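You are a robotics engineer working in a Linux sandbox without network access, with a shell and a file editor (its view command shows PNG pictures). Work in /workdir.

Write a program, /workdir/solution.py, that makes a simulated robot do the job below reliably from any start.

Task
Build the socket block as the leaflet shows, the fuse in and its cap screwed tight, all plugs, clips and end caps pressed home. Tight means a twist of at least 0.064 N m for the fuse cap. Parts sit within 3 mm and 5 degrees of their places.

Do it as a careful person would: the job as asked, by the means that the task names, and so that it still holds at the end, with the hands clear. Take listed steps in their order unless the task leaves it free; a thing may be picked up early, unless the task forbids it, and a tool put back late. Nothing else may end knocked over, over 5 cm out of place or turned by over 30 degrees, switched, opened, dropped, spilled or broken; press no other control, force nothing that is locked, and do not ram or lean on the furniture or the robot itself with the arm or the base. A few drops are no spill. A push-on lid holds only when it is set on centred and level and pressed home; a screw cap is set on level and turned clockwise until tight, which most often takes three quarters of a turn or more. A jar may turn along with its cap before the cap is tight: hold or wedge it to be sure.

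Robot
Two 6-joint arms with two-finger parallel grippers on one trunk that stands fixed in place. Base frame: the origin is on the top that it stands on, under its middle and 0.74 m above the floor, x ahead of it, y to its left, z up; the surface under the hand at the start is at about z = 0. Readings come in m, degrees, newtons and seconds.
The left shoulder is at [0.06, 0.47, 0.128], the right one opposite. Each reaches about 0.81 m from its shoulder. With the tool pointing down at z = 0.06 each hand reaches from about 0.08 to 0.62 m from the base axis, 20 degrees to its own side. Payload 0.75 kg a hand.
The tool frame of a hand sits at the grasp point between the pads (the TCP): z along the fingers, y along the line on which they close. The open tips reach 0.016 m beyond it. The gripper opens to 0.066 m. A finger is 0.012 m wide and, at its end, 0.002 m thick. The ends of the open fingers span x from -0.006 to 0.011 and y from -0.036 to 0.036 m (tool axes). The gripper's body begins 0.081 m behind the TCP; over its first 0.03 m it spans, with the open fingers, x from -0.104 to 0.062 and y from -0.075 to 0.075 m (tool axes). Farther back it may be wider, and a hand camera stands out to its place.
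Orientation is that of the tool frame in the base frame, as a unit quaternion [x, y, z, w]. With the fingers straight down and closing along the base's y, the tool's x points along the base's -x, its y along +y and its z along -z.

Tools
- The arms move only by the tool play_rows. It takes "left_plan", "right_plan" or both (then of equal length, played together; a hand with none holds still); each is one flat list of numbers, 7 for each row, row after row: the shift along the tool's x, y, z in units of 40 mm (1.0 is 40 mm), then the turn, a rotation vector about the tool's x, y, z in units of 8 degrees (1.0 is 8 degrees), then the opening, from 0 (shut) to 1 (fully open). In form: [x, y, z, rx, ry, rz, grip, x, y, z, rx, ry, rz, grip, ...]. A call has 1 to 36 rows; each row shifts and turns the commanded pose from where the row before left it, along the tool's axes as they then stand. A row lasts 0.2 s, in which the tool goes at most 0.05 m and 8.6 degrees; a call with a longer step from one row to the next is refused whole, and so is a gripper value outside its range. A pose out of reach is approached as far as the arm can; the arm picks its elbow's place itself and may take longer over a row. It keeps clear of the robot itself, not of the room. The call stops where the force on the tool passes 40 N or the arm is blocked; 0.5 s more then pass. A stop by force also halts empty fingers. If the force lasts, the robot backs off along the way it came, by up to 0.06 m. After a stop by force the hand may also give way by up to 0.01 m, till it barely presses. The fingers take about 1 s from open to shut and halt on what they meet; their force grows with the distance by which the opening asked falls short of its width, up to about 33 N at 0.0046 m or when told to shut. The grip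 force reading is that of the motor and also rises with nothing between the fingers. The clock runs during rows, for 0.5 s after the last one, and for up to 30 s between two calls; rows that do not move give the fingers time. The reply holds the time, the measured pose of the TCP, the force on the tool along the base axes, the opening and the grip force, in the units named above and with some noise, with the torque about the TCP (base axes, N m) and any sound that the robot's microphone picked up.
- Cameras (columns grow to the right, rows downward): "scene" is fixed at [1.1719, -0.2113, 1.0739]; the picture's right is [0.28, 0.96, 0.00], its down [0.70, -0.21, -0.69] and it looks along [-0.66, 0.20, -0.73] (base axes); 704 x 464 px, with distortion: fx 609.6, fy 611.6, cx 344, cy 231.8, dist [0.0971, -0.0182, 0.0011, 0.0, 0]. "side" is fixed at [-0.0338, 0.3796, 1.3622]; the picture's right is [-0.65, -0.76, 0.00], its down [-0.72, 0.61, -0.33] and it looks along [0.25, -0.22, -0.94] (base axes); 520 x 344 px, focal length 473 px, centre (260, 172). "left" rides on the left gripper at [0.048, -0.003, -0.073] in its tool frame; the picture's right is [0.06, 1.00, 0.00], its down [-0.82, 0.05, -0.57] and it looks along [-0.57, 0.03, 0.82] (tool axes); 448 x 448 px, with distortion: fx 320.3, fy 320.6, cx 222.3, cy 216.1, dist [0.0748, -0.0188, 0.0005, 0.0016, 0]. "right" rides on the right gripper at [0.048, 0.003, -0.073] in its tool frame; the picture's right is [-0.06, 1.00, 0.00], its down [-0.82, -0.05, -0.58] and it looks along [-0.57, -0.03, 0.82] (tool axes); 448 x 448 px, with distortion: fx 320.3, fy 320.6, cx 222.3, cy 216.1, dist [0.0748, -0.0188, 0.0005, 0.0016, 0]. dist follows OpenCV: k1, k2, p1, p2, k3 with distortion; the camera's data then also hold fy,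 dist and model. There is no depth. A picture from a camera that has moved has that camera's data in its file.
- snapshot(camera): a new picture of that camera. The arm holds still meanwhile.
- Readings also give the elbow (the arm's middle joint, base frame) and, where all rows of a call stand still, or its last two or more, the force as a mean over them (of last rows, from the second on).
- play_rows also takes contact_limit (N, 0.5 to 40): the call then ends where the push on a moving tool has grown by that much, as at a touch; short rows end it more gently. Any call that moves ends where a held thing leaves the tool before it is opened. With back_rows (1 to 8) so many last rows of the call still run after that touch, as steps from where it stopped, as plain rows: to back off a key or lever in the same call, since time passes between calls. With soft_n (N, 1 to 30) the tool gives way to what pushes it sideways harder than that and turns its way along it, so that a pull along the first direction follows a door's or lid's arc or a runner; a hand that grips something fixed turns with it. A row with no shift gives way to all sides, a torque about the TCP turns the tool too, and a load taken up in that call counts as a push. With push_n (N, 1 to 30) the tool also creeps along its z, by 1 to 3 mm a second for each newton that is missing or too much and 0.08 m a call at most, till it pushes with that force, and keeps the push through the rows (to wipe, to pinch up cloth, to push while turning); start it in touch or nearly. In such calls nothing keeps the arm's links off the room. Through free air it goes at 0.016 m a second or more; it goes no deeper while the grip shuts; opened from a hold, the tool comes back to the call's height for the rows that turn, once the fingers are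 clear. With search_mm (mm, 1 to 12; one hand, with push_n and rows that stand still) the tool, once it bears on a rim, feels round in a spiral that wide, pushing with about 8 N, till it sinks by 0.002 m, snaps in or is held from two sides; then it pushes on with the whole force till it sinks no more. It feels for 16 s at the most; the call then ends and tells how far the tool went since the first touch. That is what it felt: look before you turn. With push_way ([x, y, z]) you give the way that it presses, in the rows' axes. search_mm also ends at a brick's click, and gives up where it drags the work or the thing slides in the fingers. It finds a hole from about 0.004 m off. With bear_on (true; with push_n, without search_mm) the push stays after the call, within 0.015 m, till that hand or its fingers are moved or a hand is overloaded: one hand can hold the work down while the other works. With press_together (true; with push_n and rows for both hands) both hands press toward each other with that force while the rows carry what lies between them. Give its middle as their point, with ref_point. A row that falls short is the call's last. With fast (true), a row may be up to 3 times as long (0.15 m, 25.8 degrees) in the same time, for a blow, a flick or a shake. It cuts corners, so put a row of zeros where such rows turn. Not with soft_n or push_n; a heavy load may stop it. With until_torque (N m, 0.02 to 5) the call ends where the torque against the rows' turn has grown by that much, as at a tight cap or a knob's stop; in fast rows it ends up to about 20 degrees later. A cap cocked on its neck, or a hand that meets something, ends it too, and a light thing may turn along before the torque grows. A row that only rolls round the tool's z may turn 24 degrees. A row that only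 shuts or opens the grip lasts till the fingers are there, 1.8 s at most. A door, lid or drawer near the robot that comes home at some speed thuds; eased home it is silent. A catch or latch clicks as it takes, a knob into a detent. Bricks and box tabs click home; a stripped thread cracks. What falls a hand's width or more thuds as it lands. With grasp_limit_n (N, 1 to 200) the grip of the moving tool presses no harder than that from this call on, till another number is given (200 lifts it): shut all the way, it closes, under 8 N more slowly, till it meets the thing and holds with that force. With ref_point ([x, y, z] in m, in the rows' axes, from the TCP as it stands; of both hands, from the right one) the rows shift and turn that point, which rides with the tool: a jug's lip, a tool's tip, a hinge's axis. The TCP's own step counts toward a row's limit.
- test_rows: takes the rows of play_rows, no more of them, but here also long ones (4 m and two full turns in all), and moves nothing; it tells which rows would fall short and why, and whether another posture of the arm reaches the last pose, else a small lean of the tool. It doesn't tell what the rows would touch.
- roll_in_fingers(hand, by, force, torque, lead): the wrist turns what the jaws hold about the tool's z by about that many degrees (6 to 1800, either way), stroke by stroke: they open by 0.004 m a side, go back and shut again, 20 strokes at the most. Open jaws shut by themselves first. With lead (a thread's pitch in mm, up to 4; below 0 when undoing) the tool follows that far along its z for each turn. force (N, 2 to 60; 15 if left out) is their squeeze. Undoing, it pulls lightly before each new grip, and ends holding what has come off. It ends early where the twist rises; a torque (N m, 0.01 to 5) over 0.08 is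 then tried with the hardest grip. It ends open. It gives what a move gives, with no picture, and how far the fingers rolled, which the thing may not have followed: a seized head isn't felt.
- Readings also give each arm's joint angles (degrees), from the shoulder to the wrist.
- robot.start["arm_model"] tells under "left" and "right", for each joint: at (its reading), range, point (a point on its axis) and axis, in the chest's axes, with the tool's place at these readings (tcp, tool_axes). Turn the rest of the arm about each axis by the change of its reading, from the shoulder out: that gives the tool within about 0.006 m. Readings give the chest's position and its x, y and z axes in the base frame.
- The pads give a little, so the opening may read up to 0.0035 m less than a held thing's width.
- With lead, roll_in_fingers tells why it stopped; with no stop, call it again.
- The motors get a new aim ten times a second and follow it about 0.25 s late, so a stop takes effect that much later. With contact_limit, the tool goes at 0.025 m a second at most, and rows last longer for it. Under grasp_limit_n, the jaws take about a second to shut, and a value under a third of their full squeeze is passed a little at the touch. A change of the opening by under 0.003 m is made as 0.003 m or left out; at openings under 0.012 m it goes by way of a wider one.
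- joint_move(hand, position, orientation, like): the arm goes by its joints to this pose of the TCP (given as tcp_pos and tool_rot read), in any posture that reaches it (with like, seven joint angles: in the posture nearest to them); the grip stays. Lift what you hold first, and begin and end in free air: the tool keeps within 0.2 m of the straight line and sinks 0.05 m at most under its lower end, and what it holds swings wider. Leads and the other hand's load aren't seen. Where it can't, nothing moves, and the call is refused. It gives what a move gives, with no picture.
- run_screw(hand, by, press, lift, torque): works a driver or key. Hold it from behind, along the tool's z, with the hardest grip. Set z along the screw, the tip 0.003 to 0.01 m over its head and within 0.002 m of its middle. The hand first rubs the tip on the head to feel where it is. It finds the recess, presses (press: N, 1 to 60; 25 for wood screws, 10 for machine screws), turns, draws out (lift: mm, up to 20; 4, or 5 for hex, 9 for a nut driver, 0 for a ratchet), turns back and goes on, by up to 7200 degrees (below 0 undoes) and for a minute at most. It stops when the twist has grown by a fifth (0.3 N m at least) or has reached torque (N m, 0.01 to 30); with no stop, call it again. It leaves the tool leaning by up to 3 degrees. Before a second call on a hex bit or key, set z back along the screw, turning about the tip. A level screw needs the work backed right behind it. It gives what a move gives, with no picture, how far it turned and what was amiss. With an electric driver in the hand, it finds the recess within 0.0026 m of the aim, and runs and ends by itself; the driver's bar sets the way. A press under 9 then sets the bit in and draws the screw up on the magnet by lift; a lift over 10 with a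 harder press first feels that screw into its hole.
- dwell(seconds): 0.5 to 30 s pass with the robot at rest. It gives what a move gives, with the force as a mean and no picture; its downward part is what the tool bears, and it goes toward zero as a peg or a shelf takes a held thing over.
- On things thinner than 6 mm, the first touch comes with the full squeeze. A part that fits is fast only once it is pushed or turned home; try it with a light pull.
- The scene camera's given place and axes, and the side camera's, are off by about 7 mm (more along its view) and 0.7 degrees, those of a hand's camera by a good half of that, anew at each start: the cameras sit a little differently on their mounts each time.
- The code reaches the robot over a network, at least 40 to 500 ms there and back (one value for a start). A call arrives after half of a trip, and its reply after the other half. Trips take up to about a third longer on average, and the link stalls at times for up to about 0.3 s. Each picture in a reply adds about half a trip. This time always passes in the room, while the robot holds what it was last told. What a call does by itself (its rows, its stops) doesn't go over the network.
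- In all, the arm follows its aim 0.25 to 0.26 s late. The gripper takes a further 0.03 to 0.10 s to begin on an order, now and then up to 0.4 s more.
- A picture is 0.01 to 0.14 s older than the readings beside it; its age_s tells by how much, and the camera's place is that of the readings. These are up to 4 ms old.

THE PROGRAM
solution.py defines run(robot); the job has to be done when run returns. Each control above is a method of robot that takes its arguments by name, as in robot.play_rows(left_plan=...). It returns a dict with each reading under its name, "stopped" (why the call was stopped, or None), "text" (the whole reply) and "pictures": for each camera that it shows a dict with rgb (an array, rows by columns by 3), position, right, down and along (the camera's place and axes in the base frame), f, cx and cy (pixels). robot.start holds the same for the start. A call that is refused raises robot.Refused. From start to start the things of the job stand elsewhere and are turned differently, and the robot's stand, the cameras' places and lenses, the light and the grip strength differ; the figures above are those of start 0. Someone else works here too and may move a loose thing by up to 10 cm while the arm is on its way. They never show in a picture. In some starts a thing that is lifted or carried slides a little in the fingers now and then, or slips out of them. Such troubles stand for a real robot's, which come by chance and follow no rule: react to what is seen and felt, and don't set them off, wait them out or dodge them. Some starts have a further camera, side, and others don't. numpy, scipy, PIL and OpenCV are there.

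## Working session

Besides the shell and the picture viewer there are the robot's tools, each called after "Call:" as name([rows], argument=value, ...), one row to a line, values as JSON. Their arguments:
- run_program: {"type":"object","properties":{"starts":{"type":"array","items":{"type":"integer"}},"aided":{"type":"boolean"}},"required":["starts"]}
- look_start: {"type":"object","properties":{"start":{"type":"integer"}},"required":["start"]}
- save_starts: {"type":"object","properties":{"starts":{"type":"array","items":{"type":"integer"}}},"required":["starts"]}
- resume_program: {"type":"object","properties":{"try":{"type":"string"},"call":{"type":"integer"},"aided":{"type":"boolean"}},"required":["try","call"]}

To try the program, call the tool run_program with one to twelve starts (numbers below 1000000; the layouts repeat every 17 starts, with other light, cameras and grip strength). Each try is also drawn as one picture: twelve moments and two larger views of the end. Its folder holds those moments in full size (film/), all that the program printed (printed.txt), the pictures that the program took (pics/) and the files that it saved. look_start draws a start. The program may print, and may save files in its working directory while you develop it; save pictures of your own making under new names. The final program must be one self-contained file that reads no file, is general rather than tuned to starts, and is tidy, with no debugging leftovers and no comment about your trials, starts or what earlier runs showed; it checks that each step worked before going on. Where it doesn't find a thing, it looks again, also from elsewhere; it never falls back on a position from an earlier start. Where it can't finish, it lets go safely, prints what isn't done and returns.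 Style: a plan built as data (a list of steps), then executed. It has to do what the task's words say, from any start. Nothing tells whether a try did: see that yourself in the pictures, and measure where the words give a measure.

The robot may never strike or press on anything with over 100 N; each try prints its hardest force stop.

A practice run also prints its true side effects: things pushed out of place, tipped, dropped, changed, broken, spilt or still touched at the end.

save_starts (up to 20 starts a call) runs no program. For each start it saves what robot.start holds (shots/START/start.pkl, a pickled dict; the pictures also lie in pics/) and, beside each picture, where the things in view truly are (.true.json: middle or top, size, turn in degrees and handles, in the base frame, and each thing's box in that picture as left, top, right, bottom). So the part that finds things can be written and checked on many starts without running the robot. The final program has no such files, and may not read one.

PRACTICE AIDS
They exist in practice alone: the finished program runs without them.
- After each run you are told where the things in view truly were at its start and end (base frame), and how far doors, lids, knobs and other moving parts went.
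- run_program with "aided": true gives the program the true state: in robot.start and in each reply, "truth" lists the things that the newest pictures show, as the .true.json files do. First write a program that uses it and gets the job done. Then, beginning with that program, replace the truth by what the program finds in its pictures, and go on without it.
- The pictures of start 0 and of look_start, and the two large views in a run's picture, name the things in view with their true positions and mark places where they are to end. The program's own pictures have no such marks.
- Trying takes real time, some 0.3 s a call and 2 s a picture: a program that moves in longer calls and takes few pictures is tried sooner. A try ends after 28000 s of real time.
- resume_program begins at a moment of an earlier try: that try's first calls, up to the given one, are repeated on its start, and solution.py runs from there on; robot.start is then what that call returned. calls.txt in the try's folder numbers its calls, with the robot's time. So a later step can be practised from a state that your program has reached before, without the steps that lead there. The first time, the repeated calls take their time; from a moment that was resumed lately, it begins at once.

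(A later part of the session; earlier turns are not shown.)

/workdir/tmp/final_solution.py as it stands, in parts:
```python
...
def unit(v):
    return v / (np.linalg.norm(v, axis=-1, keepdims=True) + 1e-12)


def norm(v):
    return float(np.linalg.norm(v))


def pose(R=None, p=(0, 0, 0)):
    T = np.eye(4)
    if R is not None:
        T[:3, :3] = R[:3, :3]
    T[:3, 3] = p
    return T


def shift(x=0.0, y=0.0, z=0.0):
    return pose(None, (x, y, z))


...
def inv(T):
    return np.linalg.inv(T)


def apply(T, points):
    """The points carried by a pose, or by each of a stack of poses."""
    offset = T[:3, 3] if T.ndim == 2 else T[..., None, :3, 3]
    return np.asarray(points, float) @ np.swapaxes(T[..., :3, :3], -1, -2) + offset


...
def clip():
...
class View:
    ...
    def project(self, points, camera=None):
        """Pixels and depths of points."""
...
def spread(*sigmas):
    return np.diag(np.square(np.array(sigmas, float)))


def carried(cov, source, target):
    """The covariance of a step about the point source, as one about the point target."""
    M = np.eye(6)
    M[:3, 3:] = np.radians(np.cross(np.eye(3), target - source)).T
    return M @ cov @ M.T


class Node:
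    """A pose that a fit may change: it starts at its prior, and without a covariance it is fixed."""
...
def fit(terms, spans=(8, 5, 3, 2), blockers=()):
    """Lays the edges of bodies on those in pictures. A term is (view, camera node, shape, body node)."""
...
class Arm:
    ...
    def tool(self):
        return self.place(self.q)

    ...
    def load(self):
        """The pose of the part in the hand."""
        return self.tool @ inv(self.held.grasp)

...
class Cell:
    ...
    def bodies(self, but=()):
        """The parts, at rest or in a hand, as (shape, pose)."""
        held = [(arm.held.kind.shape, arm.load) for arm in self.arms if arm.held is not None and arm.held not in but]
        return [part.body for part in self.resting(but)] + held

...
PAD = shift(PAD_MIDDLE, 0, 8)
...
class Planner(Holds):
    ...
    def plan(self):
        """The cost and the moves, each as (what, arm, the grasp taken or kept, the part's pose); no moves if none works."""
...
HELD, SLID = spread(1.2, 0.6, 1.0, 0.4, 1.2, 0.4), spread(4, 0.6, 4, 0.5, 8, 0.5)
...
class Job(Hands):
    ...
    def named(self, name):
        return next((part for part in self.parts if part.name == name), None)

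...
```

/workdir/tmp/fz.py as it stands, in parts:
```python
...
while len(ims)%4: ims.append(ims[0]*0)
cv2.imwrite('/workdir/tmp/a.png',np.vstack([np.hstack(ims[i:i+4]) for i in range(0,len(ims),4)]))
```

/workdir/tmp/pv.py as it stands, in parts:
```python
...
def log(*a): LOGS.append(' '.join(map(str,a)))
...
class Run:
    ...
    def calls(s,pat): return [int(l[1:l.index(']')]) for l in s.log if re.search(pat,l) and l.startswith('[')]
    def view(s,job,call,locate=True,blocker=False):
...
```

View /workdir/runs/032_start62/film.png

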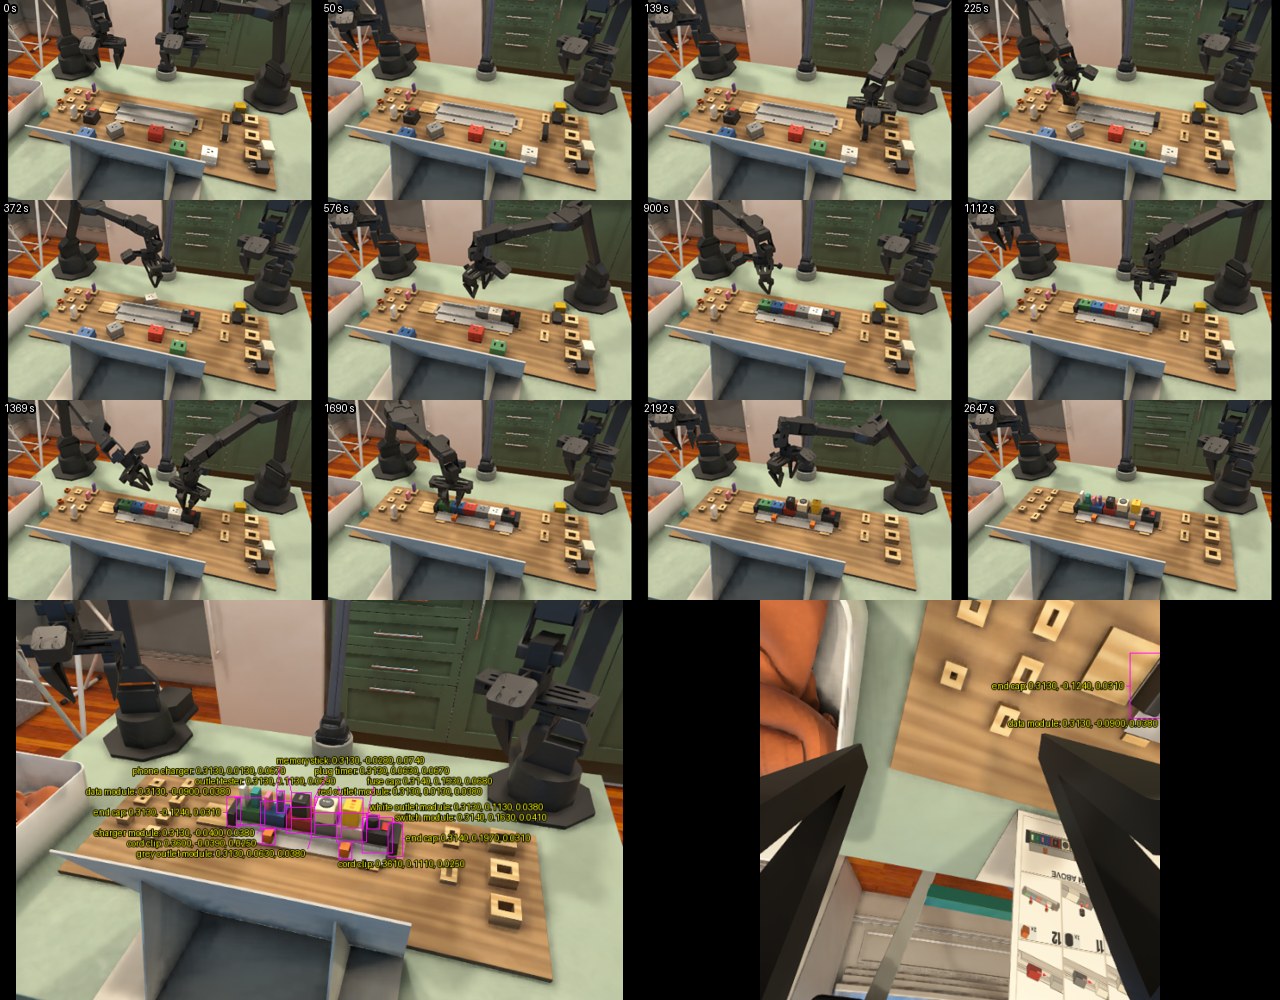

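```bash
cd /workdir && for r in 031_start56 032_start63 032_start65 032_start64; do echo == $r; awk '/=== step 8 /{f=1} /=== step 9 /{f=0} f' runs/$r/log.txt | grep -a "plan fuse\|inspect 2\|hover\|TROUBLE\|RESULT\|measure switch\|hand over\|sink 1" | sed 's/  */ /g' | cut -c1-150; done
```

```text
== 031_start56
[621] measure switch module [ 0.24 -0.88 0.13 -0.02 -0.01 -0.01] edges 0.83/284 at [ -0.54 126.3 38.14] -90.1 rail [-0.59 -0.39 -0.05]
[626] plan fuse [('pick', 'right', 0), ('pass', 'right', 53), ('fit', 'left', 0)]
[634] plan fuse [('pass', 'right', 49), ('fit', 'left', 0)]
[639] hand over fuse [ 0.32 -0.05 0.54 0.2 -0.19 0.32] share 0.82 of 19 <cam 0.96/28 ok 0.3> [0.82, 0.58, 0.81, 0.7, 0.75]
[648] plan fuse [('fit', 'left', 0)]
[653] inspect 2 fuse [ 0.18 0.21 0.99 -0.05 -0.46 -0. ] share 0.83 of 34 lead 99 width 4.8 <cam 0.89/252 ok 1.4> <cam 0.93/299 ok 0.8>
[653] measure switch module [ 0.08 0.11 -0.08 -0.35 0.16 -0.31] edges 0.82/276 at [ -0.43 126.55 38.06] -90.4 rail [-0.66 -0.53 -0.07]
[660] hover [0. 0.] [-0.26 -0.24 1.42 -0.04 -0.05 0.17]
[668] hover [-0.2 0. ] [-0.24 -0.14 2.74 0.01 -0.2 0.28]
[675] hover [-0.2 0.4] [-0.35 0.09 2.31 0.08 0.16 -0.08]
[685] hover [-0.2 0.6] [ 0.17 0.88 2.23 0.07 -0.1 -0.08]
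[692] hover [0. 0.8] [-0.04 0.78 2.42 -0.03 -0.05 0.17]
[700] hover [0. 1.] [-0.05 1.28 1.71 -0.13 0.01 0.01]
[708] hover [-0.6 0.8] [-0.55 0.57 1.73 -0.04 -0.05 0.27]
[720] hover [0. 1.2] [0.26 1. 2.62 0.03 0.06 0.02]
[728] hover [-1. -0.8] [-0.75 -0.82 2.42 0.02 0.05 -0.08]
[734] TROUBLE Slip('the fuse has slid in the left hand') 
[735] plan fuse [('fit', 'left', 5)]
[741] inspect 2 fuse [ 0.13 -0.09 -0.37 -0.01 0.43 -0. ] share 0.81 of 38 lead 99 width 4.8 <cam 0.88/225 ok 1.4> <cam 0.92/300 ok 0.7>
[741] measure switch module [-0.12 0.02 0.01 0.28 -0.02 0.03] edges 0.81/283 at [ -0.7 126.58 38.07] -90.3 rail [-0.54 -0.54 -0.08]
[746] hover [0. 0.] [-0.32 -0.44 1.33 -0.22 -0.1 -0.02]
[749] sink 1 [ 0.27 0.71 5.94 0.08 -0.26 -0.19]
[750] sink 1 [ 0.13 0.75 12.23 0.22 -0.19 0.09]
[759] measure switch module [-0.13 -0.25 0.07 0.16 -0.13 0.32] edges 0.79/277 at [ -0.66 126.22 38.14] -90.0 rail [-0.52 -0.42 0.01]
[763] RESULT fuse False [-0.19 0.73 0.74 -0.32 0.17 -0. ]
== 032_start63
[645] measure switch module [ 0.07 0.27 0.21 -0.07 0.02 -0.02] edges 0.81/287 at [ 0.04 126.29 38.13] -90.0 rail [-0.68 0.88 0.01]
[654] plan fuse [('pick', 'right', 4), ('pass', 'right', 53), ('fit', 'left', 0)]
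[665] plan fuse [('pass', 'right', 49), ('fit', 'left', 0)]
[670] hand over fuse [ 1.68 0.21 0.97 0.09 0.05 -0.01] share 0.72 of 22 <cam 0.78/152 ok 0.9> [0.54, 0.44, 0.63, 0.72, 0.6]
[678] plan fuse [('fit', 'left', 0)]
[683] inspect 2 fuse [ 0.39 0.05 0.65 -0.02 -0.62 -0. ] share 0.86 of 33 lead 99 width 5.1 <cam 0.89/269 ok 1.1> <cam 0.93/312 ok 1.0>
[683] measure switch module [-0.01 0.39 -0.09 -0.17 0.19 -0.1 ] edges 0.82/281 at [ -0.03 126.79 38.04] -90.1 rail [-0.82 0.77 -0.08]
[686] hover [0. 0.] [ 0.3 -0.12 2.54 -0.17 -0.06 0.11]
[695] hover [-0.2 0.4] [-0.32 0.67 0.46 0.36 0.16 -0.05]
[702] hover [-0.4 0.4] [-0.2 0.28 2.83 -0.22 -0.16 0.06]
[710] hover [-0.6 0.6] [-0.31 0.46 1.66 -0.05 0.13 0.05]
[722] hover [0.4 0.8] [-0.22 0.85 0.56 0.11 0.17 0.06]
[730] hover [-0.8 -0.8] [-1. -1.02 0.97 0.06 0.08 0.05]
[737] hover [1.2 0.2] [ 0.8 0.38 1.94 0.08 -0.08 -0.3 ]
[739] sink 1 [ 1.3 0.52 4.53 -0.11 0.02 -0.02]
[740] sink 1 [0.79 0.96 9.85 0.17 0.26 0.01]
[749] measure switch module [-0.59 -0.54 0.09 0.21 -0.24 0.19] edges 0.80/274 at [ -0.54 126.21 38.13] -89.9 rail [-0.63 0.81 0.04]
[753] RESULT fuse False [-0.26 0.02 0. 0.06 -0.06 0. ]
== 032_start65
[602] measure switch module [-0.03 0.27 0.1 -0.01 -0.03 -0.42] edges 0.79/282 at [ -0.3 125.95 38.03] -90.0 rail [-0.78 0.59 -0.03]
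[607] plan fuse [('pick', 'right', 7), ('pass', 'right', 53), ('fit', 'left', 0)]
[615] plan fuse [('pass', 'right', 49), ('fit', 'left', 0)]
[620] hand over fuse [ 0.92 -1.08 1.24 0.12 0.07 -0.01] share 0.77 of 19 <cam 0.74/131 ok 1.2> [0.67, 0.43, 0.58, 0.77, 0.61]
[628] plan fuse [('fit', 'left', 0)]
[633] inspect 2 fuse [ 0.52 0.24 0.08 -0.04 -0.22 -0. ] share 0.81 of 37 lead 99 width 4.9 <cam 0.87/243 ok 1.6> <cam 0.88/306 ok 1.1>
[633] measure switch module [-0.07 0.53 -0.16 -0.25 0.17 -0.15] edges 0.84/259 at [ -0.11 126.35 37.87] -90.2 rail [-0.99 0.73 -0.01]
[636] hover [0. 0.] [ 0.17 0.3 1.54 -0.16 -0.04 0.22]
[644] hover [-0.4 0.2] [-0.81 0.13 1.86 0.1 -0.05 -0.04]
[652] hover [-0.6 0.2] [-0.9 0.14 0.76 0.1 -0.06 0.12]
[661] hover [-0.6 0.6] [-0.52 1.03 2.07 0.2 -0.11 -0.04]
[671] hover [0. 1.] [ 0.06 1.4 2.27 0.09 -0.05 -0.04]
[681] hover [-0.8 0.8] [-1.2 0.94 1.35 0.05 -0.16 0.12]
[688] hover [ 1.2 -0.2] [ 1.28 -0.39 1.64 -0.07 -0.09 -0.04]
[695] hover [-0.4 1.2] [-0.35 1.09 2.31 0.2 0.15 -0.05]
[703] hover [1.2 0.4] [ 0.96 0.69 1.57 -0.02 0.01 -0.04]
[711] hover [ 0.4 -1.2] [ 0.7 -1.16 2.24 0.04 -0.16 0.06]
[717] TROUBLE Trouble('the fuse finds no way into its place') 
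[718] plan fuse [('fit', 'left', 0)]
[724] inspect 2 fuse [ 1.61 -0.31 -1.34 0.06 4.06 -0. ] share 0.86 of 33 lead 99 width 5.0 <cam 0.74/256 ok 1.0> <cam 0.88/304 ok 1.0>
[724] measure switch module [-0.01 -0.12 0.16 0.34 -0.09 0.12] edges 0.82/247 at [ -0.58 126.36 38.03] -90.1 rail [-0.68 0.59 -0.07]
[727] hover [0. 0.] [ 0.24 -0.33 1.52 0.29 -0.14 -0.14]
[731] sink 1 [-0.85 0.12 3.58 0.06 0.4 0.22]
[732] sink 1 [-0.7 -0.05 11.25 -0.08 0.3 0.09]
[741] measure switch module [-0.11 -0.47 0.09 -0.03 -0.12 -0.06] edges 0.77/272 at [ -0.54 125.89 38.13] -90.1 rail [-0.71 0.59 -0.02]
[745] RESULT fuse False [-0.21 0.72 -0.3 -0.28 -0.12 -0. ]
== 032_start64
[719] measure switch module [-0.12 0.37 -0.06 -0.09 0.01 -0.07] edges 0.81/280 at [ -0.06 126.45 37.9 ] -90.1 rail [-0.02 0.62 -0.31]
[724] plan fuse [('pick', 'right', 4), ('pass', 'right', 53), ('fit', 'left', 0)]
[734] plan fuse [('pass', 'right', 61), ('fit', 'left', 0)]
[739] hand over fuse [-1.36 0.24 -1.34 -0.02 0. -0.02] share 0.84 of 21 <cam 0.93/71 ok 2.3> [0.84, 0.6, 0.73, 0.84, 0.73]
[748] plan fuse [('fit', 'left', 0)]
[753] inspect 2 fuse [ 0.58 -0.08 0.24 0.03 -0.14 0. ] share 0.93 of 32 lead 99 width 5.0 <cam 0.75/256 ok 1.1> <cam 0.89/264 ok 1.3>
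[753] measure switch module [-0.23 0.28 0.13 0.21 -0.05 -0.2 ] edges 0.82/242 at [ -0.36 126.78 38.03] -90.3 rail [ 0.08 0.57 -0.3 ]
[756] hover [0. 0.] [-0.15 -0.16 1.72 0.13 0.23 0.01]
[768] hover [-0.2 0.2] [ 0.58 0.84 1.93 -0.05 0.03 0.06]
[770] sink 1 [-1.61 0.6 4.72 0.15 0.21 -0.24]
[771] sink 1 [-1.45 0.49 9.5 0.31 0.27 -0.18]
[780] measure switch module [-0.41 -1.44 -0.16 -0.15 0.03 0.42] edges 0.76/264 at [ -0.66 125.32 37.87] -89.9 rail [-0.04 0.59 -0.3 ]
[784] RESULT fuse False [-0.2 0.93 -0.11 1.25 0.01 0.01]
```

```bash
cd /workdir && cat > tmp/fz4.py <<'E'
import glob,re,sys
import numpy as np
np.set_printoptions(precision=2,suppress=True,linewidth=170)
def vec(l,k=-1): 
    return np.array([float(x) for x in re.findall(r'\[([^\]]*)\]',l)[k].replace(',',' ').split()])
rows=[]
for f in sorted(glob.glob('/workdir/runs/03[0-9]_*/log.txt')+glob.glob('/workdir/runs/029_*/log.txt')):
    L=open(f,errors='ignore').read().split('\n')
    try:
        a=next(i for i,l in enumerate(L) if '=== step 8 ' in l); b=next(i for i,l in enumerate(L) if '=== step 9 ' in l)
    except StopIteration: continue
    S=L[a:b]
    hov=[l for l in S if ' hover ' in l]; sink=[l for l in S if ' sink ' in l]; res=[l for l in S if 'RESULT fuse' in l]
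    ins=[l for l in S if 'inspect 2' in l]; plan=[l for l in S if 'plan fuse' in l]
    if not sink or not res: continue
    print(f.split('/')[-2],len(hov),len(ins),plan[-1][plan[-1].index('[(')+1:-1],'last hover',vec(hov[-1])[:2],'sink',vec(sink[0])[:2],vec(sink[-1])[:2],'result',vec(res[-1])[:2], 'ins',vec(ins[0],1)[:3])
    rows.append([*vec(sink[0])[:2],*vec(sink[-1])[:2],*vec(res[-1])[:2]])
print(np.mean(rows,0),np.std(rows,0))
E
python3 tmp/fz4.py; grep -n "FUSE_SEATED\|FUSE_STORED" src/*.py | head; grep -n -i "fuse" src/c_models.py
```

```text
029_start37 1 1 ('fit', 'left', 0) last hover [-0.03  0.02] sink [-0.13  0.1 ] [-0.22 -0.01] result [-0.49  1.55] ins [ 0.22 -0.24  0.6 ]
029_start38 1 1 ('fit', 'left', 0) last hover [-0.38  0.23] sink [-0.37  0.53] [0.04 0.12] result [-0.12  0.51] ins [-0.37 -0.12  0.22]
029_start39 1 1 ('fit', 'left', 0) last hover [-0.05 -0.04] sink [-0.29  0.51] [-0.38  0.04] result [0.45 0.69] ins [-0.21  0.03 -0.86]
029_start40 1 1 ('fit', 'left', 0) last hover [-0.03 -0.17] sink [-0.75  0.48] [-0.18 -0.05] result [0.39 0.58] ins [ 0.03 -0.17  0.31]
029_start41 1 1 ('fit', 'left', 0) last hover [-0.08  0.58] sink [-0.19 -0.37] [-0.73 -0.58] result [-0.07  1.  ] ins [-0.93 -0.19 -0.57]
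029_start42 2 1 ('fit', 'left', 0) last hover [ 0.13 -0.3 ] sink [ 0.14 -0.65] [-0.12 -0.3 ] result [-0.03  0.78] ins [-1.71  0.13 -0.82]
029_start43 1 1 ('fit', 'left', 0) last hover [0.28 0.09] sink [-0.01  0.44] [-0.12  0.4 ] result [-0.31  0.14] ins [ 1.22 -0.33  0.95]
029_start44 2 1 ('fit', 'left', 0) last hover [0.37 0.39] sink [0.19 1.39] [-0.14  1.27] result [0.05 1.08] ins [ 0.29 -0.31  0.87]
030_start45 1 1 ('fit', 'left', 0) last hover [-0.31  0.1 ] sink [-0.42 -0.38] [ 0.17 -1.02] result [0.11 0.35] ins [-0.82  0.09 -0.37]
030_start46 1 1 ('fit', 'left', 0) last hover [-0.37  0.31] sink [0.44 0.36] [-0.14  1.06] result [-0.26  0.72] ins [-0.47 -0.16 -0.84]
030_start47 1 1 ('fit', 'left', 0) last hover [-0.24  0.12] sink [-0.65  0.34] [-0.38  0.01] result [-0.26  0.01] ins [-0.95  0.16 -0.71]
030_start48 1 1 ('fit', 'left', 0) last hover [ 0.39 -0.2 ] sink [0.   0.01] [-0.39  0.29] result [-0.5   0.95] ins [-0.27 -0.29  0.54]
030_start49 2 1 ('fit', 'left', 0) last hover [-0.3   0.24] sink [-0.21 -0.13] [-0.35 -0.23] result [-0.18  0.18] ins [-0.32 -0.18 -0.71]
030_start50 1 1 ('fit', 'left', 0) last hover [ 0.25 -0.2 ] sink [0.22 0.5 ] [0.05 0.11] result [0.14 1.38] ins [ 0.38 -0.13 -0.75]
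030_start51 1 1 ('fit', 'left', 1) last hover [ 0.4  -0.16] sink [ 0.72 -0.41] [ 0.38 -0.28] result [ 0.14 -0.  ] ins [ 0.75 -0.09  1.08]
030_start52 1 1 ('fit', 'left', 0) last hover [0.21 0.24] sink [0.33 0.29] [ 0.17 -0.03] result [-0.37  0.38] ins [ 1.26 -0.1  -0.28]
031_start53 2 1 ('fit', 'left', 0) last hover [ 0.46 -0.31] sink [ 0.63 -0.79] [0.02 0.39] result [-0.46  1.04] ins [ 1.29 -0.18  0.55]
031_start54 1 1 ('fit', 'left', 0) last hover [-0.18 -0.37] sink [0.3  1.01] [-0.76  1.34] result [-0.4  1.7] ins [ 0.35 -0.16  0.81]
031_start55 1 1 ('fit', 'left', 0) last hover [ 0.04 -0.13] sink [-0.36  0.27] [-0.16  0.06] result [0.21 0.3 ] ins [ 0.72 -0.12  0.15]
031_start56 10 2 ('fit', 'left', 5) last hover [-0.32 -0.44] sink [0.27 0.71] [0.02 0.74] result [-0.19  0.73] ins [0.18 0.21 0.99]
031_start57 18 3 ('fit', 'left', 10) last hover [-0.07  0.16] sink [0.06 0.18] [0.22 0.49] result [-0.41  0.48] ins [0.29 0.1  3.05]
031_start58 1 1 ('fit', 'left', 0) last hover [ 0.17 -0.25] sink [0.17 1.13] [0.23 1.17] result [0.22 1.69] ins [ 0.58  0.06 -0.59]
031_start59 2 1 ('fit', 'left', 1) last hover [-0.03  0.5 ] sink [0.39 0.53] [0.32 0.79] result [-0.35  1.47] ins [-0.21  0.22  0.5 ]
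031_start60 1 1 ('fit', 'left', 0) last hover [-0.26  0.04] sink [-0.46  0.68] [0.03 0.21] result [0.2  0.21] ins [-0.4   0.02 -0.68]
032_start61 1 1 ('fit', 'left', 0) last hover [ 0.32 -0.23] sink [0.37 0.13] [-0.22  0.19] result [-0.22  0.88] ins [-1.15 -0.02 -0.32]
032_start62 1 1 ('fit', 'left', 0) last hover [-0.28 -0.45] sink [0.12 0.51] [-0.08  0.66] result [-0.48  1.46] ins [1.13 0.17 0.97]
032_start63 7 1 ('fit', 'left', 0) last hover [0.8  0.38] sink [1.3  0.52] [ 0.71 -0.39] result [-0.26  0.02] ins [0.39 0.05 0.65]
032_start64 2 1 ('fit', 'left', 0) last hover [0.58 0.84] sink [-1.61  0.6 ] [-1.23  0.  ] result [-0.2   0.93] ins [ 0.58 -0.08  0.24]
032_start65 11 2 ('fit', 'left', 0) last hover [ 0.24 -0.33] sink [-0.85  0.12] [-0.42 -0.19] result [-0.21  0.72] ins [0.52 0.24 0.08]
032_start66 2 1 ('fit', 'left', 0) last hover [-0.35  0.84] sink [-0.05  0.39] [0.14 0.09] result [-0.38  1.42] ins [ 0.78 -0.21  0.39]
032_start67 1 1 ('fit', 'left', 0) last hover [0.09 0.06] sink [-0.11  0.1 ] [-0.27 -0.24] result [-0.03  0.97] ins [-0.26 -0.02 -0.63]
032_start68 1 1 ('fit', 'left', 0) last hover [-0.05 -0.34] sink [-0.55  0.18] [-0.11 -0.28] result [0.33 0.05] ins [-0.39 -0.01 -0.6 ]
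[-0.04  0.29 -0.12  0.18 -0.12  0.76] [0.53 0.47 0.36 0.53 0.27 0.51]
src/c_models.py:6:FUSE_STORED, FUSE_SEATED = shift(60, -375, 28), shift(10.2, 0, 20)
src/g_find.py:376:    for T in [FUSE_STORED] + [T @ FUSE_SEATED for shape, T in known if shape is KINDS["switch module"].shape]:
src/j_hands.py:80:        loose = [part for part in self.parts if not part.placed and part.T is not FUSE_STORED]
src/k_job.py:26:    Step("drop", "fuse", "switch module", FUSE_SEATED),
src/k_job.py:69:        self.named("fuse").T = FUSE_STORED
6:FUSE_STORED, FUSE_SEATED = shift(60, -375, 28), shift(10.2, 0, 20)
180:def fuse_cap():
202:    "fuse cap": fuse_cap(),
203:    "fuse": Kind("metal", (3, 3, 16), Shape(1.5).rod(0, 0, -16, 16, 3).band(-9.8, 3).band(9.8, 3), [rot(EX, 180)], 21.2, is_round=True),
```

```bash
cd /workdir && cat src/d_view.py | sed -n 60,231p; cat tmp/ld.py
```

```text
        pixels = np.asarray(pixels, np.float32)
        flat = pixels.reshape(-1, 2)
        rows = -(-len(flat) // 512)
        padded = np.zeros((rows * 512, 2), np.float32)
        padded[:len(flat)] = flat
        out = cv2.remap(self.image if image is None else image, padded.reshape(rows, 512, 2), None,
                        cv2.INTER_LINEAR, borderMode=cv2.BORDER_REPLICATE)
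        return out.reshape(rows * 512, -1)[:len(flat)].reshape(pixels.shape[:-1] + out.shape[2:])


class Trace:
    """The edge points of one body that a view should show, and the picture's edges that go with them."""

    def __init__(self, view, camera, shape, T, blockers=()):
        eye = camera[:3, 3]
        local, weight, outward = shape.facing(apply(inv(T), eye))
        points = apply(T, local)
        pixels, depth = view.project(points, camera)
        keep = np.flatnonzero((weight > 0) & (depth > 20) & view.shows(pixels))
        keep = keep[~hidden(points[keep], eye, [(shape, T), *blockers, *view.blockers])]
        along = view.project(points[keep] + 0.1 * shape.t[keep] @ T[:3, :3].T, camera)[0] - pixels[keep]
        size = np.linalg.norm(along, axis=1) * 10 * shape.length[keep]
        self.view, self.index, self.local, self.pixels = view, keep, local[keep], pixels[keep]
        self.along = unit(along)
        self.normal = self.along[:, ::-1] * (1, -1)
        self.weight = weight[keep] * np.minimum(size / 5, 1.5)
        outer = view.project(points[keep] + 0.1 * outward[keep] @ T[:3, :3].T, camera)[0] - self.pixels
        self.normal[(outer * self.normal).sum(1) < 0] *= -1
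        self.offset = self.strength = np.zeros(len(keep))

    def search(self, span):
        """Finds the likeliest edge within span pixels along each point's normal."""
        if not len(self.index):
            return self
        steps = np.arange(-span - 2, span + 3, dtype=float)
        line = self.pixels[:, None, :] + steps[None, :, None] * self.normal[:, None, :]
        taps = line[:, :, None, :] + np.array([-1.6, 0, 1.6])[:, None] * self.along[:, None, None, :]
        profile = self.view.sample(taps).mean(2)
        slope = np.linalg.norm(profile[:, 2:] - profile[:, :-2], axis=2)
        contrast = slope / (profile[:, 1:-1].mean(2) + 60) * self.view.shows(line[:, 1:-1])
        mid, before, after = slope[:, 1:-1], slope[:, :-2], slope[:, 2:]
        peak = (mid >= before) & (mid > after) & (contrast[:, 1:-1] > 0.03)
        merit = np.minimum(contrast[:, 1:-1], 0.3) ** 0.6 * np.exp(-0.5 * (steps[2:-2] / (0.6 * span)) ** 2) * peak
        rows, best = np.arange(len(merit)), merit.argmax(1)
        a, b, c = before[rows, best], mid[rows, best], after[rows, best]
        self.offset = steps[2:-2][best] + np.clip(0.5 * (a - c) / np.minimum(a - 2 * b + c, -1e-6), -0.5, 0.5)
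        self.strength = np.clip(contrast[rows, best + 1] / 0.12, 0, 1) * peak[rows, best]
        return self

    def equations(self, camera, T):
        """Misses in pixels, and their change with a step of the body and with one of the camera."""
        points = apply(T, self.local)
        pixels, depth = self.view.project(points, camera)
        miss = ((pixels - self.pixels) * self.normal).sum(1) - self.offset
        flat = (pixels - self.view.centre) / self.view.f
        g = np.c_[self.normal, -(self.normal * flat).sum(1)] * (self.view.f[0] / depth)[:, None] @ camera[:3, :3].T
        by_body = np.c_[g, np.radians(np.cross(points - T[:3, 3], g))]
        by_camera = -np.c_[g, np.radians(np.cross(points - camera[:3, 3], g))]
        return miss, by_body, by_camera

    def support(self, tolerance=1.2):
        """The length of edge that the picture confirms, in points of weight one."""
        return float((self.weight * np.minimum(1, 2 * self.strength) * np.exp(-0.5 * (self.offset / tolerance) ** 2)).sum())


def spread(*sigmas):
    return np.diag(np.square(np.array(sigmas, float)))


def carried(cov, source, target):
    """The covariance of a step about the point source, as one about the point target."""
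    M = np.eye(6)
    M[:3, 3:] = np.radians(np.cross(np.eye(3), target - source)).T
    return M @ cov @ M.T


class Node:
    """A pose that a fit may change: it starts at its prior, and without a covariance it is fixed."""

    def __init__(self, T, cov=None, prior=None):
        self.T, self.cov = T, cov
        self.prior = T if prior is None else prior
        self.info = None if cov is None else np.linalg.inv(cov)
        self.support = self.expected = 0.0

    @property
    def share(self):
        return self.support / max(self.expected, 1.0)


def fit(terms, spans=(8, 5, 3, 2), blockers=()):
    """Lays the edges of bodies on those in pictures. A term is (view, camera node, shape, body node)."""
    nodes = list({id(n): n for term in terms for n in (term[1], term[3]) if n.info is not None}.values())
    slot = {id(n): slice(6 * i, 6 * i + 6) for i, n in enumerate(nodes)}
    H = np.eye(6 * len(nodes))
    for span in (*spans, None):
        traces = []
        for view, camera, shape, body in terms:
            others = [(s, b.T) for v, _, s, b in terms if v is view and s is not shape]
            traces.append(Trace(view, camera.T, shape, body.T, [*others, *blockers]).search(span or 3))
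        for scale in (0.7, 0.4, 0.3) if span and nodes else ():
            H, b = np.zeros_like(H), np.zeros(len(H))
            for node in nodes:
                s = slot[id(node)]
                H[s, s] += node.info
                b[s] += node.info @ gap(node.prior, node.T)
            for trace, (_, camera, _, body) in zip(traces, terms):
                miss, by_body, by_camera = trace.equations(camera.T, body.T)
                w = trace.weight * trace.strength / (1 + (miss / (scale * span)) ** 2) ** 2 / (0.6 + 0.1 * span * span)
                moving = [(slot[id(n)], J) for n, J in ((body, by_body), (camera, by_camera)) if id(n) in slot]
                for s, J in moving:
                    b[s] -= J.T @ (w * miss)
                    for s2, J2 in moving:
                        H[s, s2] += (J.T * w) @ J2
            step = np.linalg.solve(H, b)
            for node in nodes:
                node.T = moved(node.T, step[slot[id(node)]])
    cov = np.linalg.inv(H)
    for node in {id(n): n for term in terms for n in (term[1], term[3])}.values():
        mine = [t for t, term in zip(traces, terms) if node is term[1] or node is term[3]]
        node.support, node.expected = sum(t.support() for t in mine), sum(t.weight.sum() for t in mine)
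        if id(node) in slot:
            node.cov = cov[slot[id(node)], slot[id(node)]]


def edge_maps(view, border):
    """Edge contrast of the picture in eight directions, widened for a coarse search, with an empty border."""
    image = cv2.GaussianBlur(view.image, (0, 0), 0.8)
    gx, gy = cv2.Sobel(image, -1, 1, 0) / 4, cv2.Sobel(image, -1, 0, 1) / 4
    xx, xy, yy = (gx * gx).sum(2), (gx * gy).sum(2), (gy * gy).sum(2)
    contrast = np.minimum(np.sqrt(xx + yy) / (image.mean(2) + 60), 0.2) / 0.2
    direction = np.arctan2(2 * xy, xx - yy)
    maps = []
    for k in range(8):
        layer = contrast * np.maximum(np.cos(direction - k * np.pi / 4), 0) ** 3 * view.free
        layer = cv2.GaussianBlur(cv2.dilate(layer.astype(np.float32), np.ones((3, 3))), (0, 0), 1.2)
        maps.append(np.pad((layer - 0.7 * cv2.blur(layer, (25, 25))) * view.free, border))
    return np.array(maps)


def best_shifts(maps, traces, radius, count=1):
    """The shifts in pixels that best lay the traces on edge maps with a border of that radius, as (merit, shift)."""
    pixels, normal, weight = (np.concatenate([getattr(t, k) for t in traces]) for k in ("pixels", "normal", "weight"))
    if weight.sum() < 5:
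        return []
    layer = np.round(np.arctan2(normal[:, 1], normal[:, 0]) * 8 / np.pi).astype(int) % 8
    total = np.zeros((2 * radius + 1, 2 * radius + 1), np.float32)
    for (u, v), k, w in zip(np.round(pixels).astype(int), layer, weight):
        total += w * maps[k, v:v + 2 * radius + 1, u:u + 2 * radius + 1]
    out = []
    for _ in range(count):
        v, u = np.unravel_index(total.argmax(), total.shape)
        out.append((float(total[v, u] / weight.sum()), np.array([u - radius, v - radius], float)))
        cv2.circle(total, (int(u), int(v)), 6, -1e3, -1)
    return out


def find_camera(view, camera, cov, bodies, blockers=()):
    """The camera's pose from fixed bodies, searched widely round a guess."""
    guesses, maps = [], edge_maps(view, 60)
    for roll, lift in itertools.product((-5, -2.5, 0, 2.5, 5), (-12, 0, 12)):
        trial = shift(z=lift) @ camera @ turn(EZ, roll)
        traces = [Trace(view, trial, s, T, [b for b in [*bodies, *blockers] if b[0] is not s]) for s, T in bodies]
        for merit, (du, dv) in best_shifts(maps, traces, 60, 2):
            guesses.append((merit, trial @ pose(rotv(np.degrees([dv, -du, 0]) / (1.15 * view.f[0])))))
    best = Node(camera, cov)
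    for _, guess in sorted(guesses, key=lambda g: -g[0])[:5]:
        node = Node(guess, cov, camera)
        fit([(view, node, s, Node(T)) for s, T in bodies], (10, 7, 5, 3), blockers)
        if node.support > best.support:
            best = node
    return best
import sys,types,builtins,pickle,glob,os
os.chdir('/workdir')
exec(open('/workdir/tmp/lib.py').read())
builtins.GL=globals()
def load(path):
    u=pickle.Unpickler(open(path,'rb')); u.persistent_load=lambda i: None if i=='robot' else KINDS[i]
    return u.load()[1]
```

```bash
cd /workdir && export OMP_NUM_THREADS=1 && cat > tmp/fz5.py <<'E'
exec(open('/workdir/tmp/pv.py').read())
out={}
for d in sorted(glob.glob('runs/03[0-2]_*')):
    name=d.split('/')[-1]
    r=Run(name); cs=r.calls('inspect 2 fuse ')
    if not cs: continue
    job=r.job(7); fuse=job.named('fuse'); fuse.T=None
    c=cs[0]; side=max(k for k in r.pics if k<c)
    s=r.view(job,side); v=r.view(job,c); arm=v.arm; tool=v.pose@inv(arm.mount)
    for w in (s,v): w.arm=None; w.node=None
    out[name]=dict(views=[v,s],tool=tool,bodies=job.bodies([fuse]),hov=len(r.calls('hover')))
    res=[]
    for label,cov in (('held',HELD),('loose',spread(2,0.8,2,2.5,4,0.5))):
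        best=None
        for x,z in itertools.product((0,2,4,6),(22,25,28)):
            P=tool@shift(x,0,z)
            pad, into_world = (tool @ PAD)[:3, 3], np.kron(np.eye(2), tool[:3, :3])
            node=Node(P,carried(into_world@cov@into_world.T,pad,P[:3,3]),P)
            fit([(w,Node(w.pose),fuse.kind.shape,node) for w in (v,s)],(6,4,3,2),job.bodies([fuse]))
            m=node.support-0.4*node.expected
            if best is None or m>best[0]: best=m,node
        n=best[1]; L=inv(tool)@n.T
        res.append(f'{label} tip {apply(L,np.array([0,0,16.]))} ax {np.degrees(L[:2,2])} {n.share:.2f}/{n.expected:.0f}')
    print(name,*res,flush=True)
pickle.dump(out,open('tmp/fz5.pkl','wb'))
E
python3 tmp/fz5.py 2>&1 | tail -30
```

```text
030_start45 held tip [ 2.14  0.08 38.05] ax [-0.02  0.03] 0.72/40 loose tip [ 4.94  0.01 36.29] ax [-1.51  0.33] 0.72/42
030_start46 held tip [ 2.17 -0.14 37.13] ax [-0.34 -0.01] 0.82/41 loose tip [ 2.21 -0.17 36.92] ax [-0.55 -0.08] 0.83/41
030_start47 held tip [ 0.43  0.03 38.4 ] ax [ 0.2  -0.02] 0.70/36 loose tip [ 1.07  0.17 36.79] ax [-0.29 -0.36] 0.70/39
030_start48 held tip [ 1.38 -0.31 40.33] ax [-0.56 -0.04] 0.85/33 loose tip [-0.33 -0.2  44.62] ax [0.61 0.29] 0.83/36
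030_start49 held tip [ 1.95 -0.2  37.93] ax [-0.75 -0.03] 0.81/38 loose tip [ 1.87 -0.24 37.89] ax [-1.13 -0.17] 0.82/38
030_start50 held tip [ 3.88 -0.14 37.55] ax [-0.08 -0.03] 0.84/41 loose tip [ 3.89 -0.18 37.5 ] ax [-0.01 -0.26] 0.84/40
030_start51 held tip [ 3.64 -0.11 41.48] ax [ 0.1  -0.02] 0.89/39 loose tip [ 4.07 -0.19 40.12] ax [-0.71 -0.76] 0.90/41
030_start52 held tip [ 2.53 -0.08 37.52] ax [-0.47  0.02] 0.78/43 loose tip [ 2.76 -0.09 36.77] ax [-0.85  0.19] 0.81/42
031_start53 held tip [ 4.93 -0.17 37.82] ax [ 0.08 -0.04] 0.78/42 loose tip [ 5.   -0.22 37.65] ax [ 0.03 -0.27] 0.78/42
031_start54 held tip [ 2.53 -0.12 40.74] ax [0.11 0.01] 0.82/43 loose tip [ 3.26 -0.24 38.59] ax [-0.67 -0.46] 0.82/42
031_start55 held tip [ 4.51 -0.12 37.36] ax [-0.36 -0.01] 0.83/44 loose tip [ 4.52 -0.11 37.24] ax [-0.47  0.15] 0.84/43
031_start56 held tip [ 5.04  0.07 40.61] ax [-0.53  0.02] 0.80/41 loose tip [ 2.94  0.31 39.74] ax [-0.58  0.52] 0.84/39
031_start57 held tip [ 3.65  0.13 41.22] ax [-0.08  0.08] 0.85/44 loose tip [ 3.59  0.23 41.3 ] ax [-0.05  0.64] 0.86/43
031_start58 held tip [ 3.92  0.04 37.14] ax [0.41 0.07] 0.69/42 loose tip [ 4.41  0.17 35.77] ax [0.12 0.64] 0.77/41
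031_start59 held tip [ 2.99  0.23 38.57] ax [-0.19  0.07] 0.82/39 loose tip [ 2.97  0.33 38.64] ax [-0.26  0.69] 0.82/40
031_start60 held tip [ 0.5  -0.   41.24] ax [0.76 0.01] 0.74/38 loose tip [ 2.4   0.02 36.75] ax [-0.85  0.08] 0.80/38
032_start61 held tip [ 0.94 -0.02 37.25] ax [-0.45  0.01] 0.93/22 loose tip [ 0.99  0.01 37.01] ax [-0.61  0.14] 0.93/22
032_start62 held tip [ 3.82  0.19 38.21] ax [-0.43  0.07] 0.86/40 loose tip [ 3.73  0.32 38.56] ax [-0.29  0.62] 0.87/40
032_start63 held tip [ 2.94  0.05 38.47] ax [-0.91  0.04] 0.89/33 loose tip [ 2.57  0.14 39.24] ax [-0.69  0.41] 0.90/30
032_start64 held tip [ 3.12 -0.09 37.94] ax [-0.15 -0.04] 0.82/40 loose tip [ 3.16 -0.15 37.73] ax [-0.42 -0.54] 0.82/39
032_start65 held tip [ 3.06  0.22 37.94] ax [-0.36  0.07] 0.78/41 loose tip [ 3.04  0.3  37.97] ax [-0.37  0.51] 0.78/39
032_start66 held tip [ 3.1  -0.21 37.76] ax [-0.56 -0.02] 0.77/43 loose tip [ 3.1  -0.23 37.67] ax [-0.7  -0.07] 0.79/44
032_start67 held tip [ 2.93  0.   37.43] ax [0.32 0.02] 0.70/42 loose tip [ 3.86 -0.06 40.69] ax [ 0.08 -0.19] 0.69/43
032_start68 held tip [ 1.54  0.05 37.4 ] ax [-0.23  0.02] 0.75/39 loose tip [ 1.76  0.08 36.75] ax [-0.6   0.18] 0.77/39
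```

```bash
cd /workdir && export OMP_NUM_THREADS=1 && cat > tmp/fz6.py <<'E'
exec(open('/workdir/tmp/pv.py').read())
D=pickle.load(open('tmp/fz5.pkl','rb'))
ims=[]
for name,d in D.items():
    tool=d['tool']; P=tool@shift(3,0,30); v,s=d['views']
    ray=inv(tool)[:3,:3]@(P[:3,3]-s.pose[:3,3])
    print(name,'ray in tool',unit(ray),round(norm(ray)),'tool x',tool[:3,0],'tool',tool[:3,3])
    if name[-2:] in ('56','57','63','65','45','60'):
        for w in (v,s):
            u=w.project(P[None,:3,3])[0][0].astype(int); r=45
            im=np.uint8(255*(np.clip(w.image,0,255)/255)**0.7)[:,:,::-1]
            im=cv2.copyMakeBorder(im,r,r,r,r,cv2.BORDER_CONSTANT)[u[1]:u[1]+2*r,u[0]:u[0]+2*r]
            im=cv2.resize(im,None,fx=3.6,fy=3.6,interpolation=cv2.INTER_CUBIC); cv2.putText(im,name[-2:],(3,14),0,0.5,(0,255,255)); ims.append(im)
cv2.imwrite('tmp/a.png',np.vstack([np.hstack(ims[k:k+4]) for k in range(0,12,4)]))
E
python3 tmp/fz6.py
```

```text
030_start45 ray in tool [0.91 0.03 0.42] 259 tool x [-0.5   0.87  0.  ] tool [  2.29 116.05 111.4 ]
030_start46 ray in tool [0.91 0.02 0.42] 257 tool x [-0.5   0.86  0.  ] tool [ -0.12 111.29 113.28]
030_start47 ray in tool [0.74 0.64 0.22] 261 tool x [-0.87  0.49  0.01] tool [  0.53 116.22 111.62]
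030_start48 ray in tool [0.9  0.02 0.43] 263 tool x [-0.5   0.86  0.02] tool [ -0.85 116.55 111.37]
030_start49 ray in tool [0.9  0.03 0.43] 258 tool x [-0.5   0.86  0.01] tool [  1.55 115.2  111.37]
030_start50 ray in tool [0.84 0.5  0.22] 260 tool x [-0.87  0.5  -0.  ] tool [  1.96 115.79 111.94]
030_start51 ray in tool [0.74 0.64 0.21] 261 tool x [-0.87  0.5  -0.  ] tool [  1.07 115.36 112.55]
030_start52 ray in tool [0.9  0.01 0.43] 263 tool x [-0.49  0.87  0.01] tool [  1.77 115.12 112.78]
031_start53 ray in tool [0.91 0.02 0.42] 264 tool x [-0.5   0.87  0.01] tool [  0.26 114.92 109.43]
031_start54 ray in tool [0.74 0.64 0.21] 260 tool x [-0.87  0.5   0.  ] tool [  0.38 116.11 111.23]
031_start55 ray in tool [0.86 0.33 0.4 ] 260 tool x [-0.87  0.5  -0.01] tool [  3.45 114.21 113.14]
031_start56 ray in tool [0.91 0.02 0.41] 263 tool x [-0.5   0.87  0.  ] tool [ -0.01 114.84 112.62]
031_start57 ray in tool [0.98 0.01 0.21] 261 tool x [-0.5   0.87  0.  ] tool [ -1.28 115.81 113.26]
031_start58 ray in tool [0.92 0.   0.39] 258 tool x [-0.49  0.87 -0.01] tool [  2.43 108.49 111.9 ]
031_start59 ray in tool [0.92 0.02 0.4 ] 261 tool x [-0.5   0.86 -0.01] tool [  0.51 114.39 114.21]
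031_start60 ray in tool [0.9  0.02 0.43] 261 tool x [-0.5   0.87  0.01] tool [  0.56 115.6  111.29]
032_start61 ray in tool [0.92 0.03 0.4 ] 261 tool x [-0.5   0.86 -0.  ] tool [  1.24 116.17 113.35]
032_start62 ray in tool [0.91 0.03 0.42] 262 tool x [-0.5   0.86  0.  ] tool [ -0.35 116.45 111.18]
032_start63 ray in tool [0.91 0.01 0.41] 262 tool x [-0.5   0.87  0.  ] tool [ -0.24 114.59 110.82]
032_start64 ray in tool [0.74 0.63 0.22] 262 tool x [-0.87  0.5   0.01] tool [  2.33 116.75 111.91]
032_start65 ray in tool [0.91 0.02 0.42] 262 tool x [-0.5   0.86  0.01] tool [ -0.37 116.51 110.93]
032_start66 ray in tool [0.91 0.02 0.42] 261 tool x [-0.51  0.86  0.01] tool [ -0.02 114.23 110.43]
032_start67 ray in tool [0.73 0.65 0.22] 260 tool x [-0.86  0.5   0.01] tool [  3.22 115.73 110.55]
032_start68 ray in tool [0.91 0.02 0.42] 262 tool x [-0.5   0.87  0.01] tool [  1.48 116.3  111.63]
```

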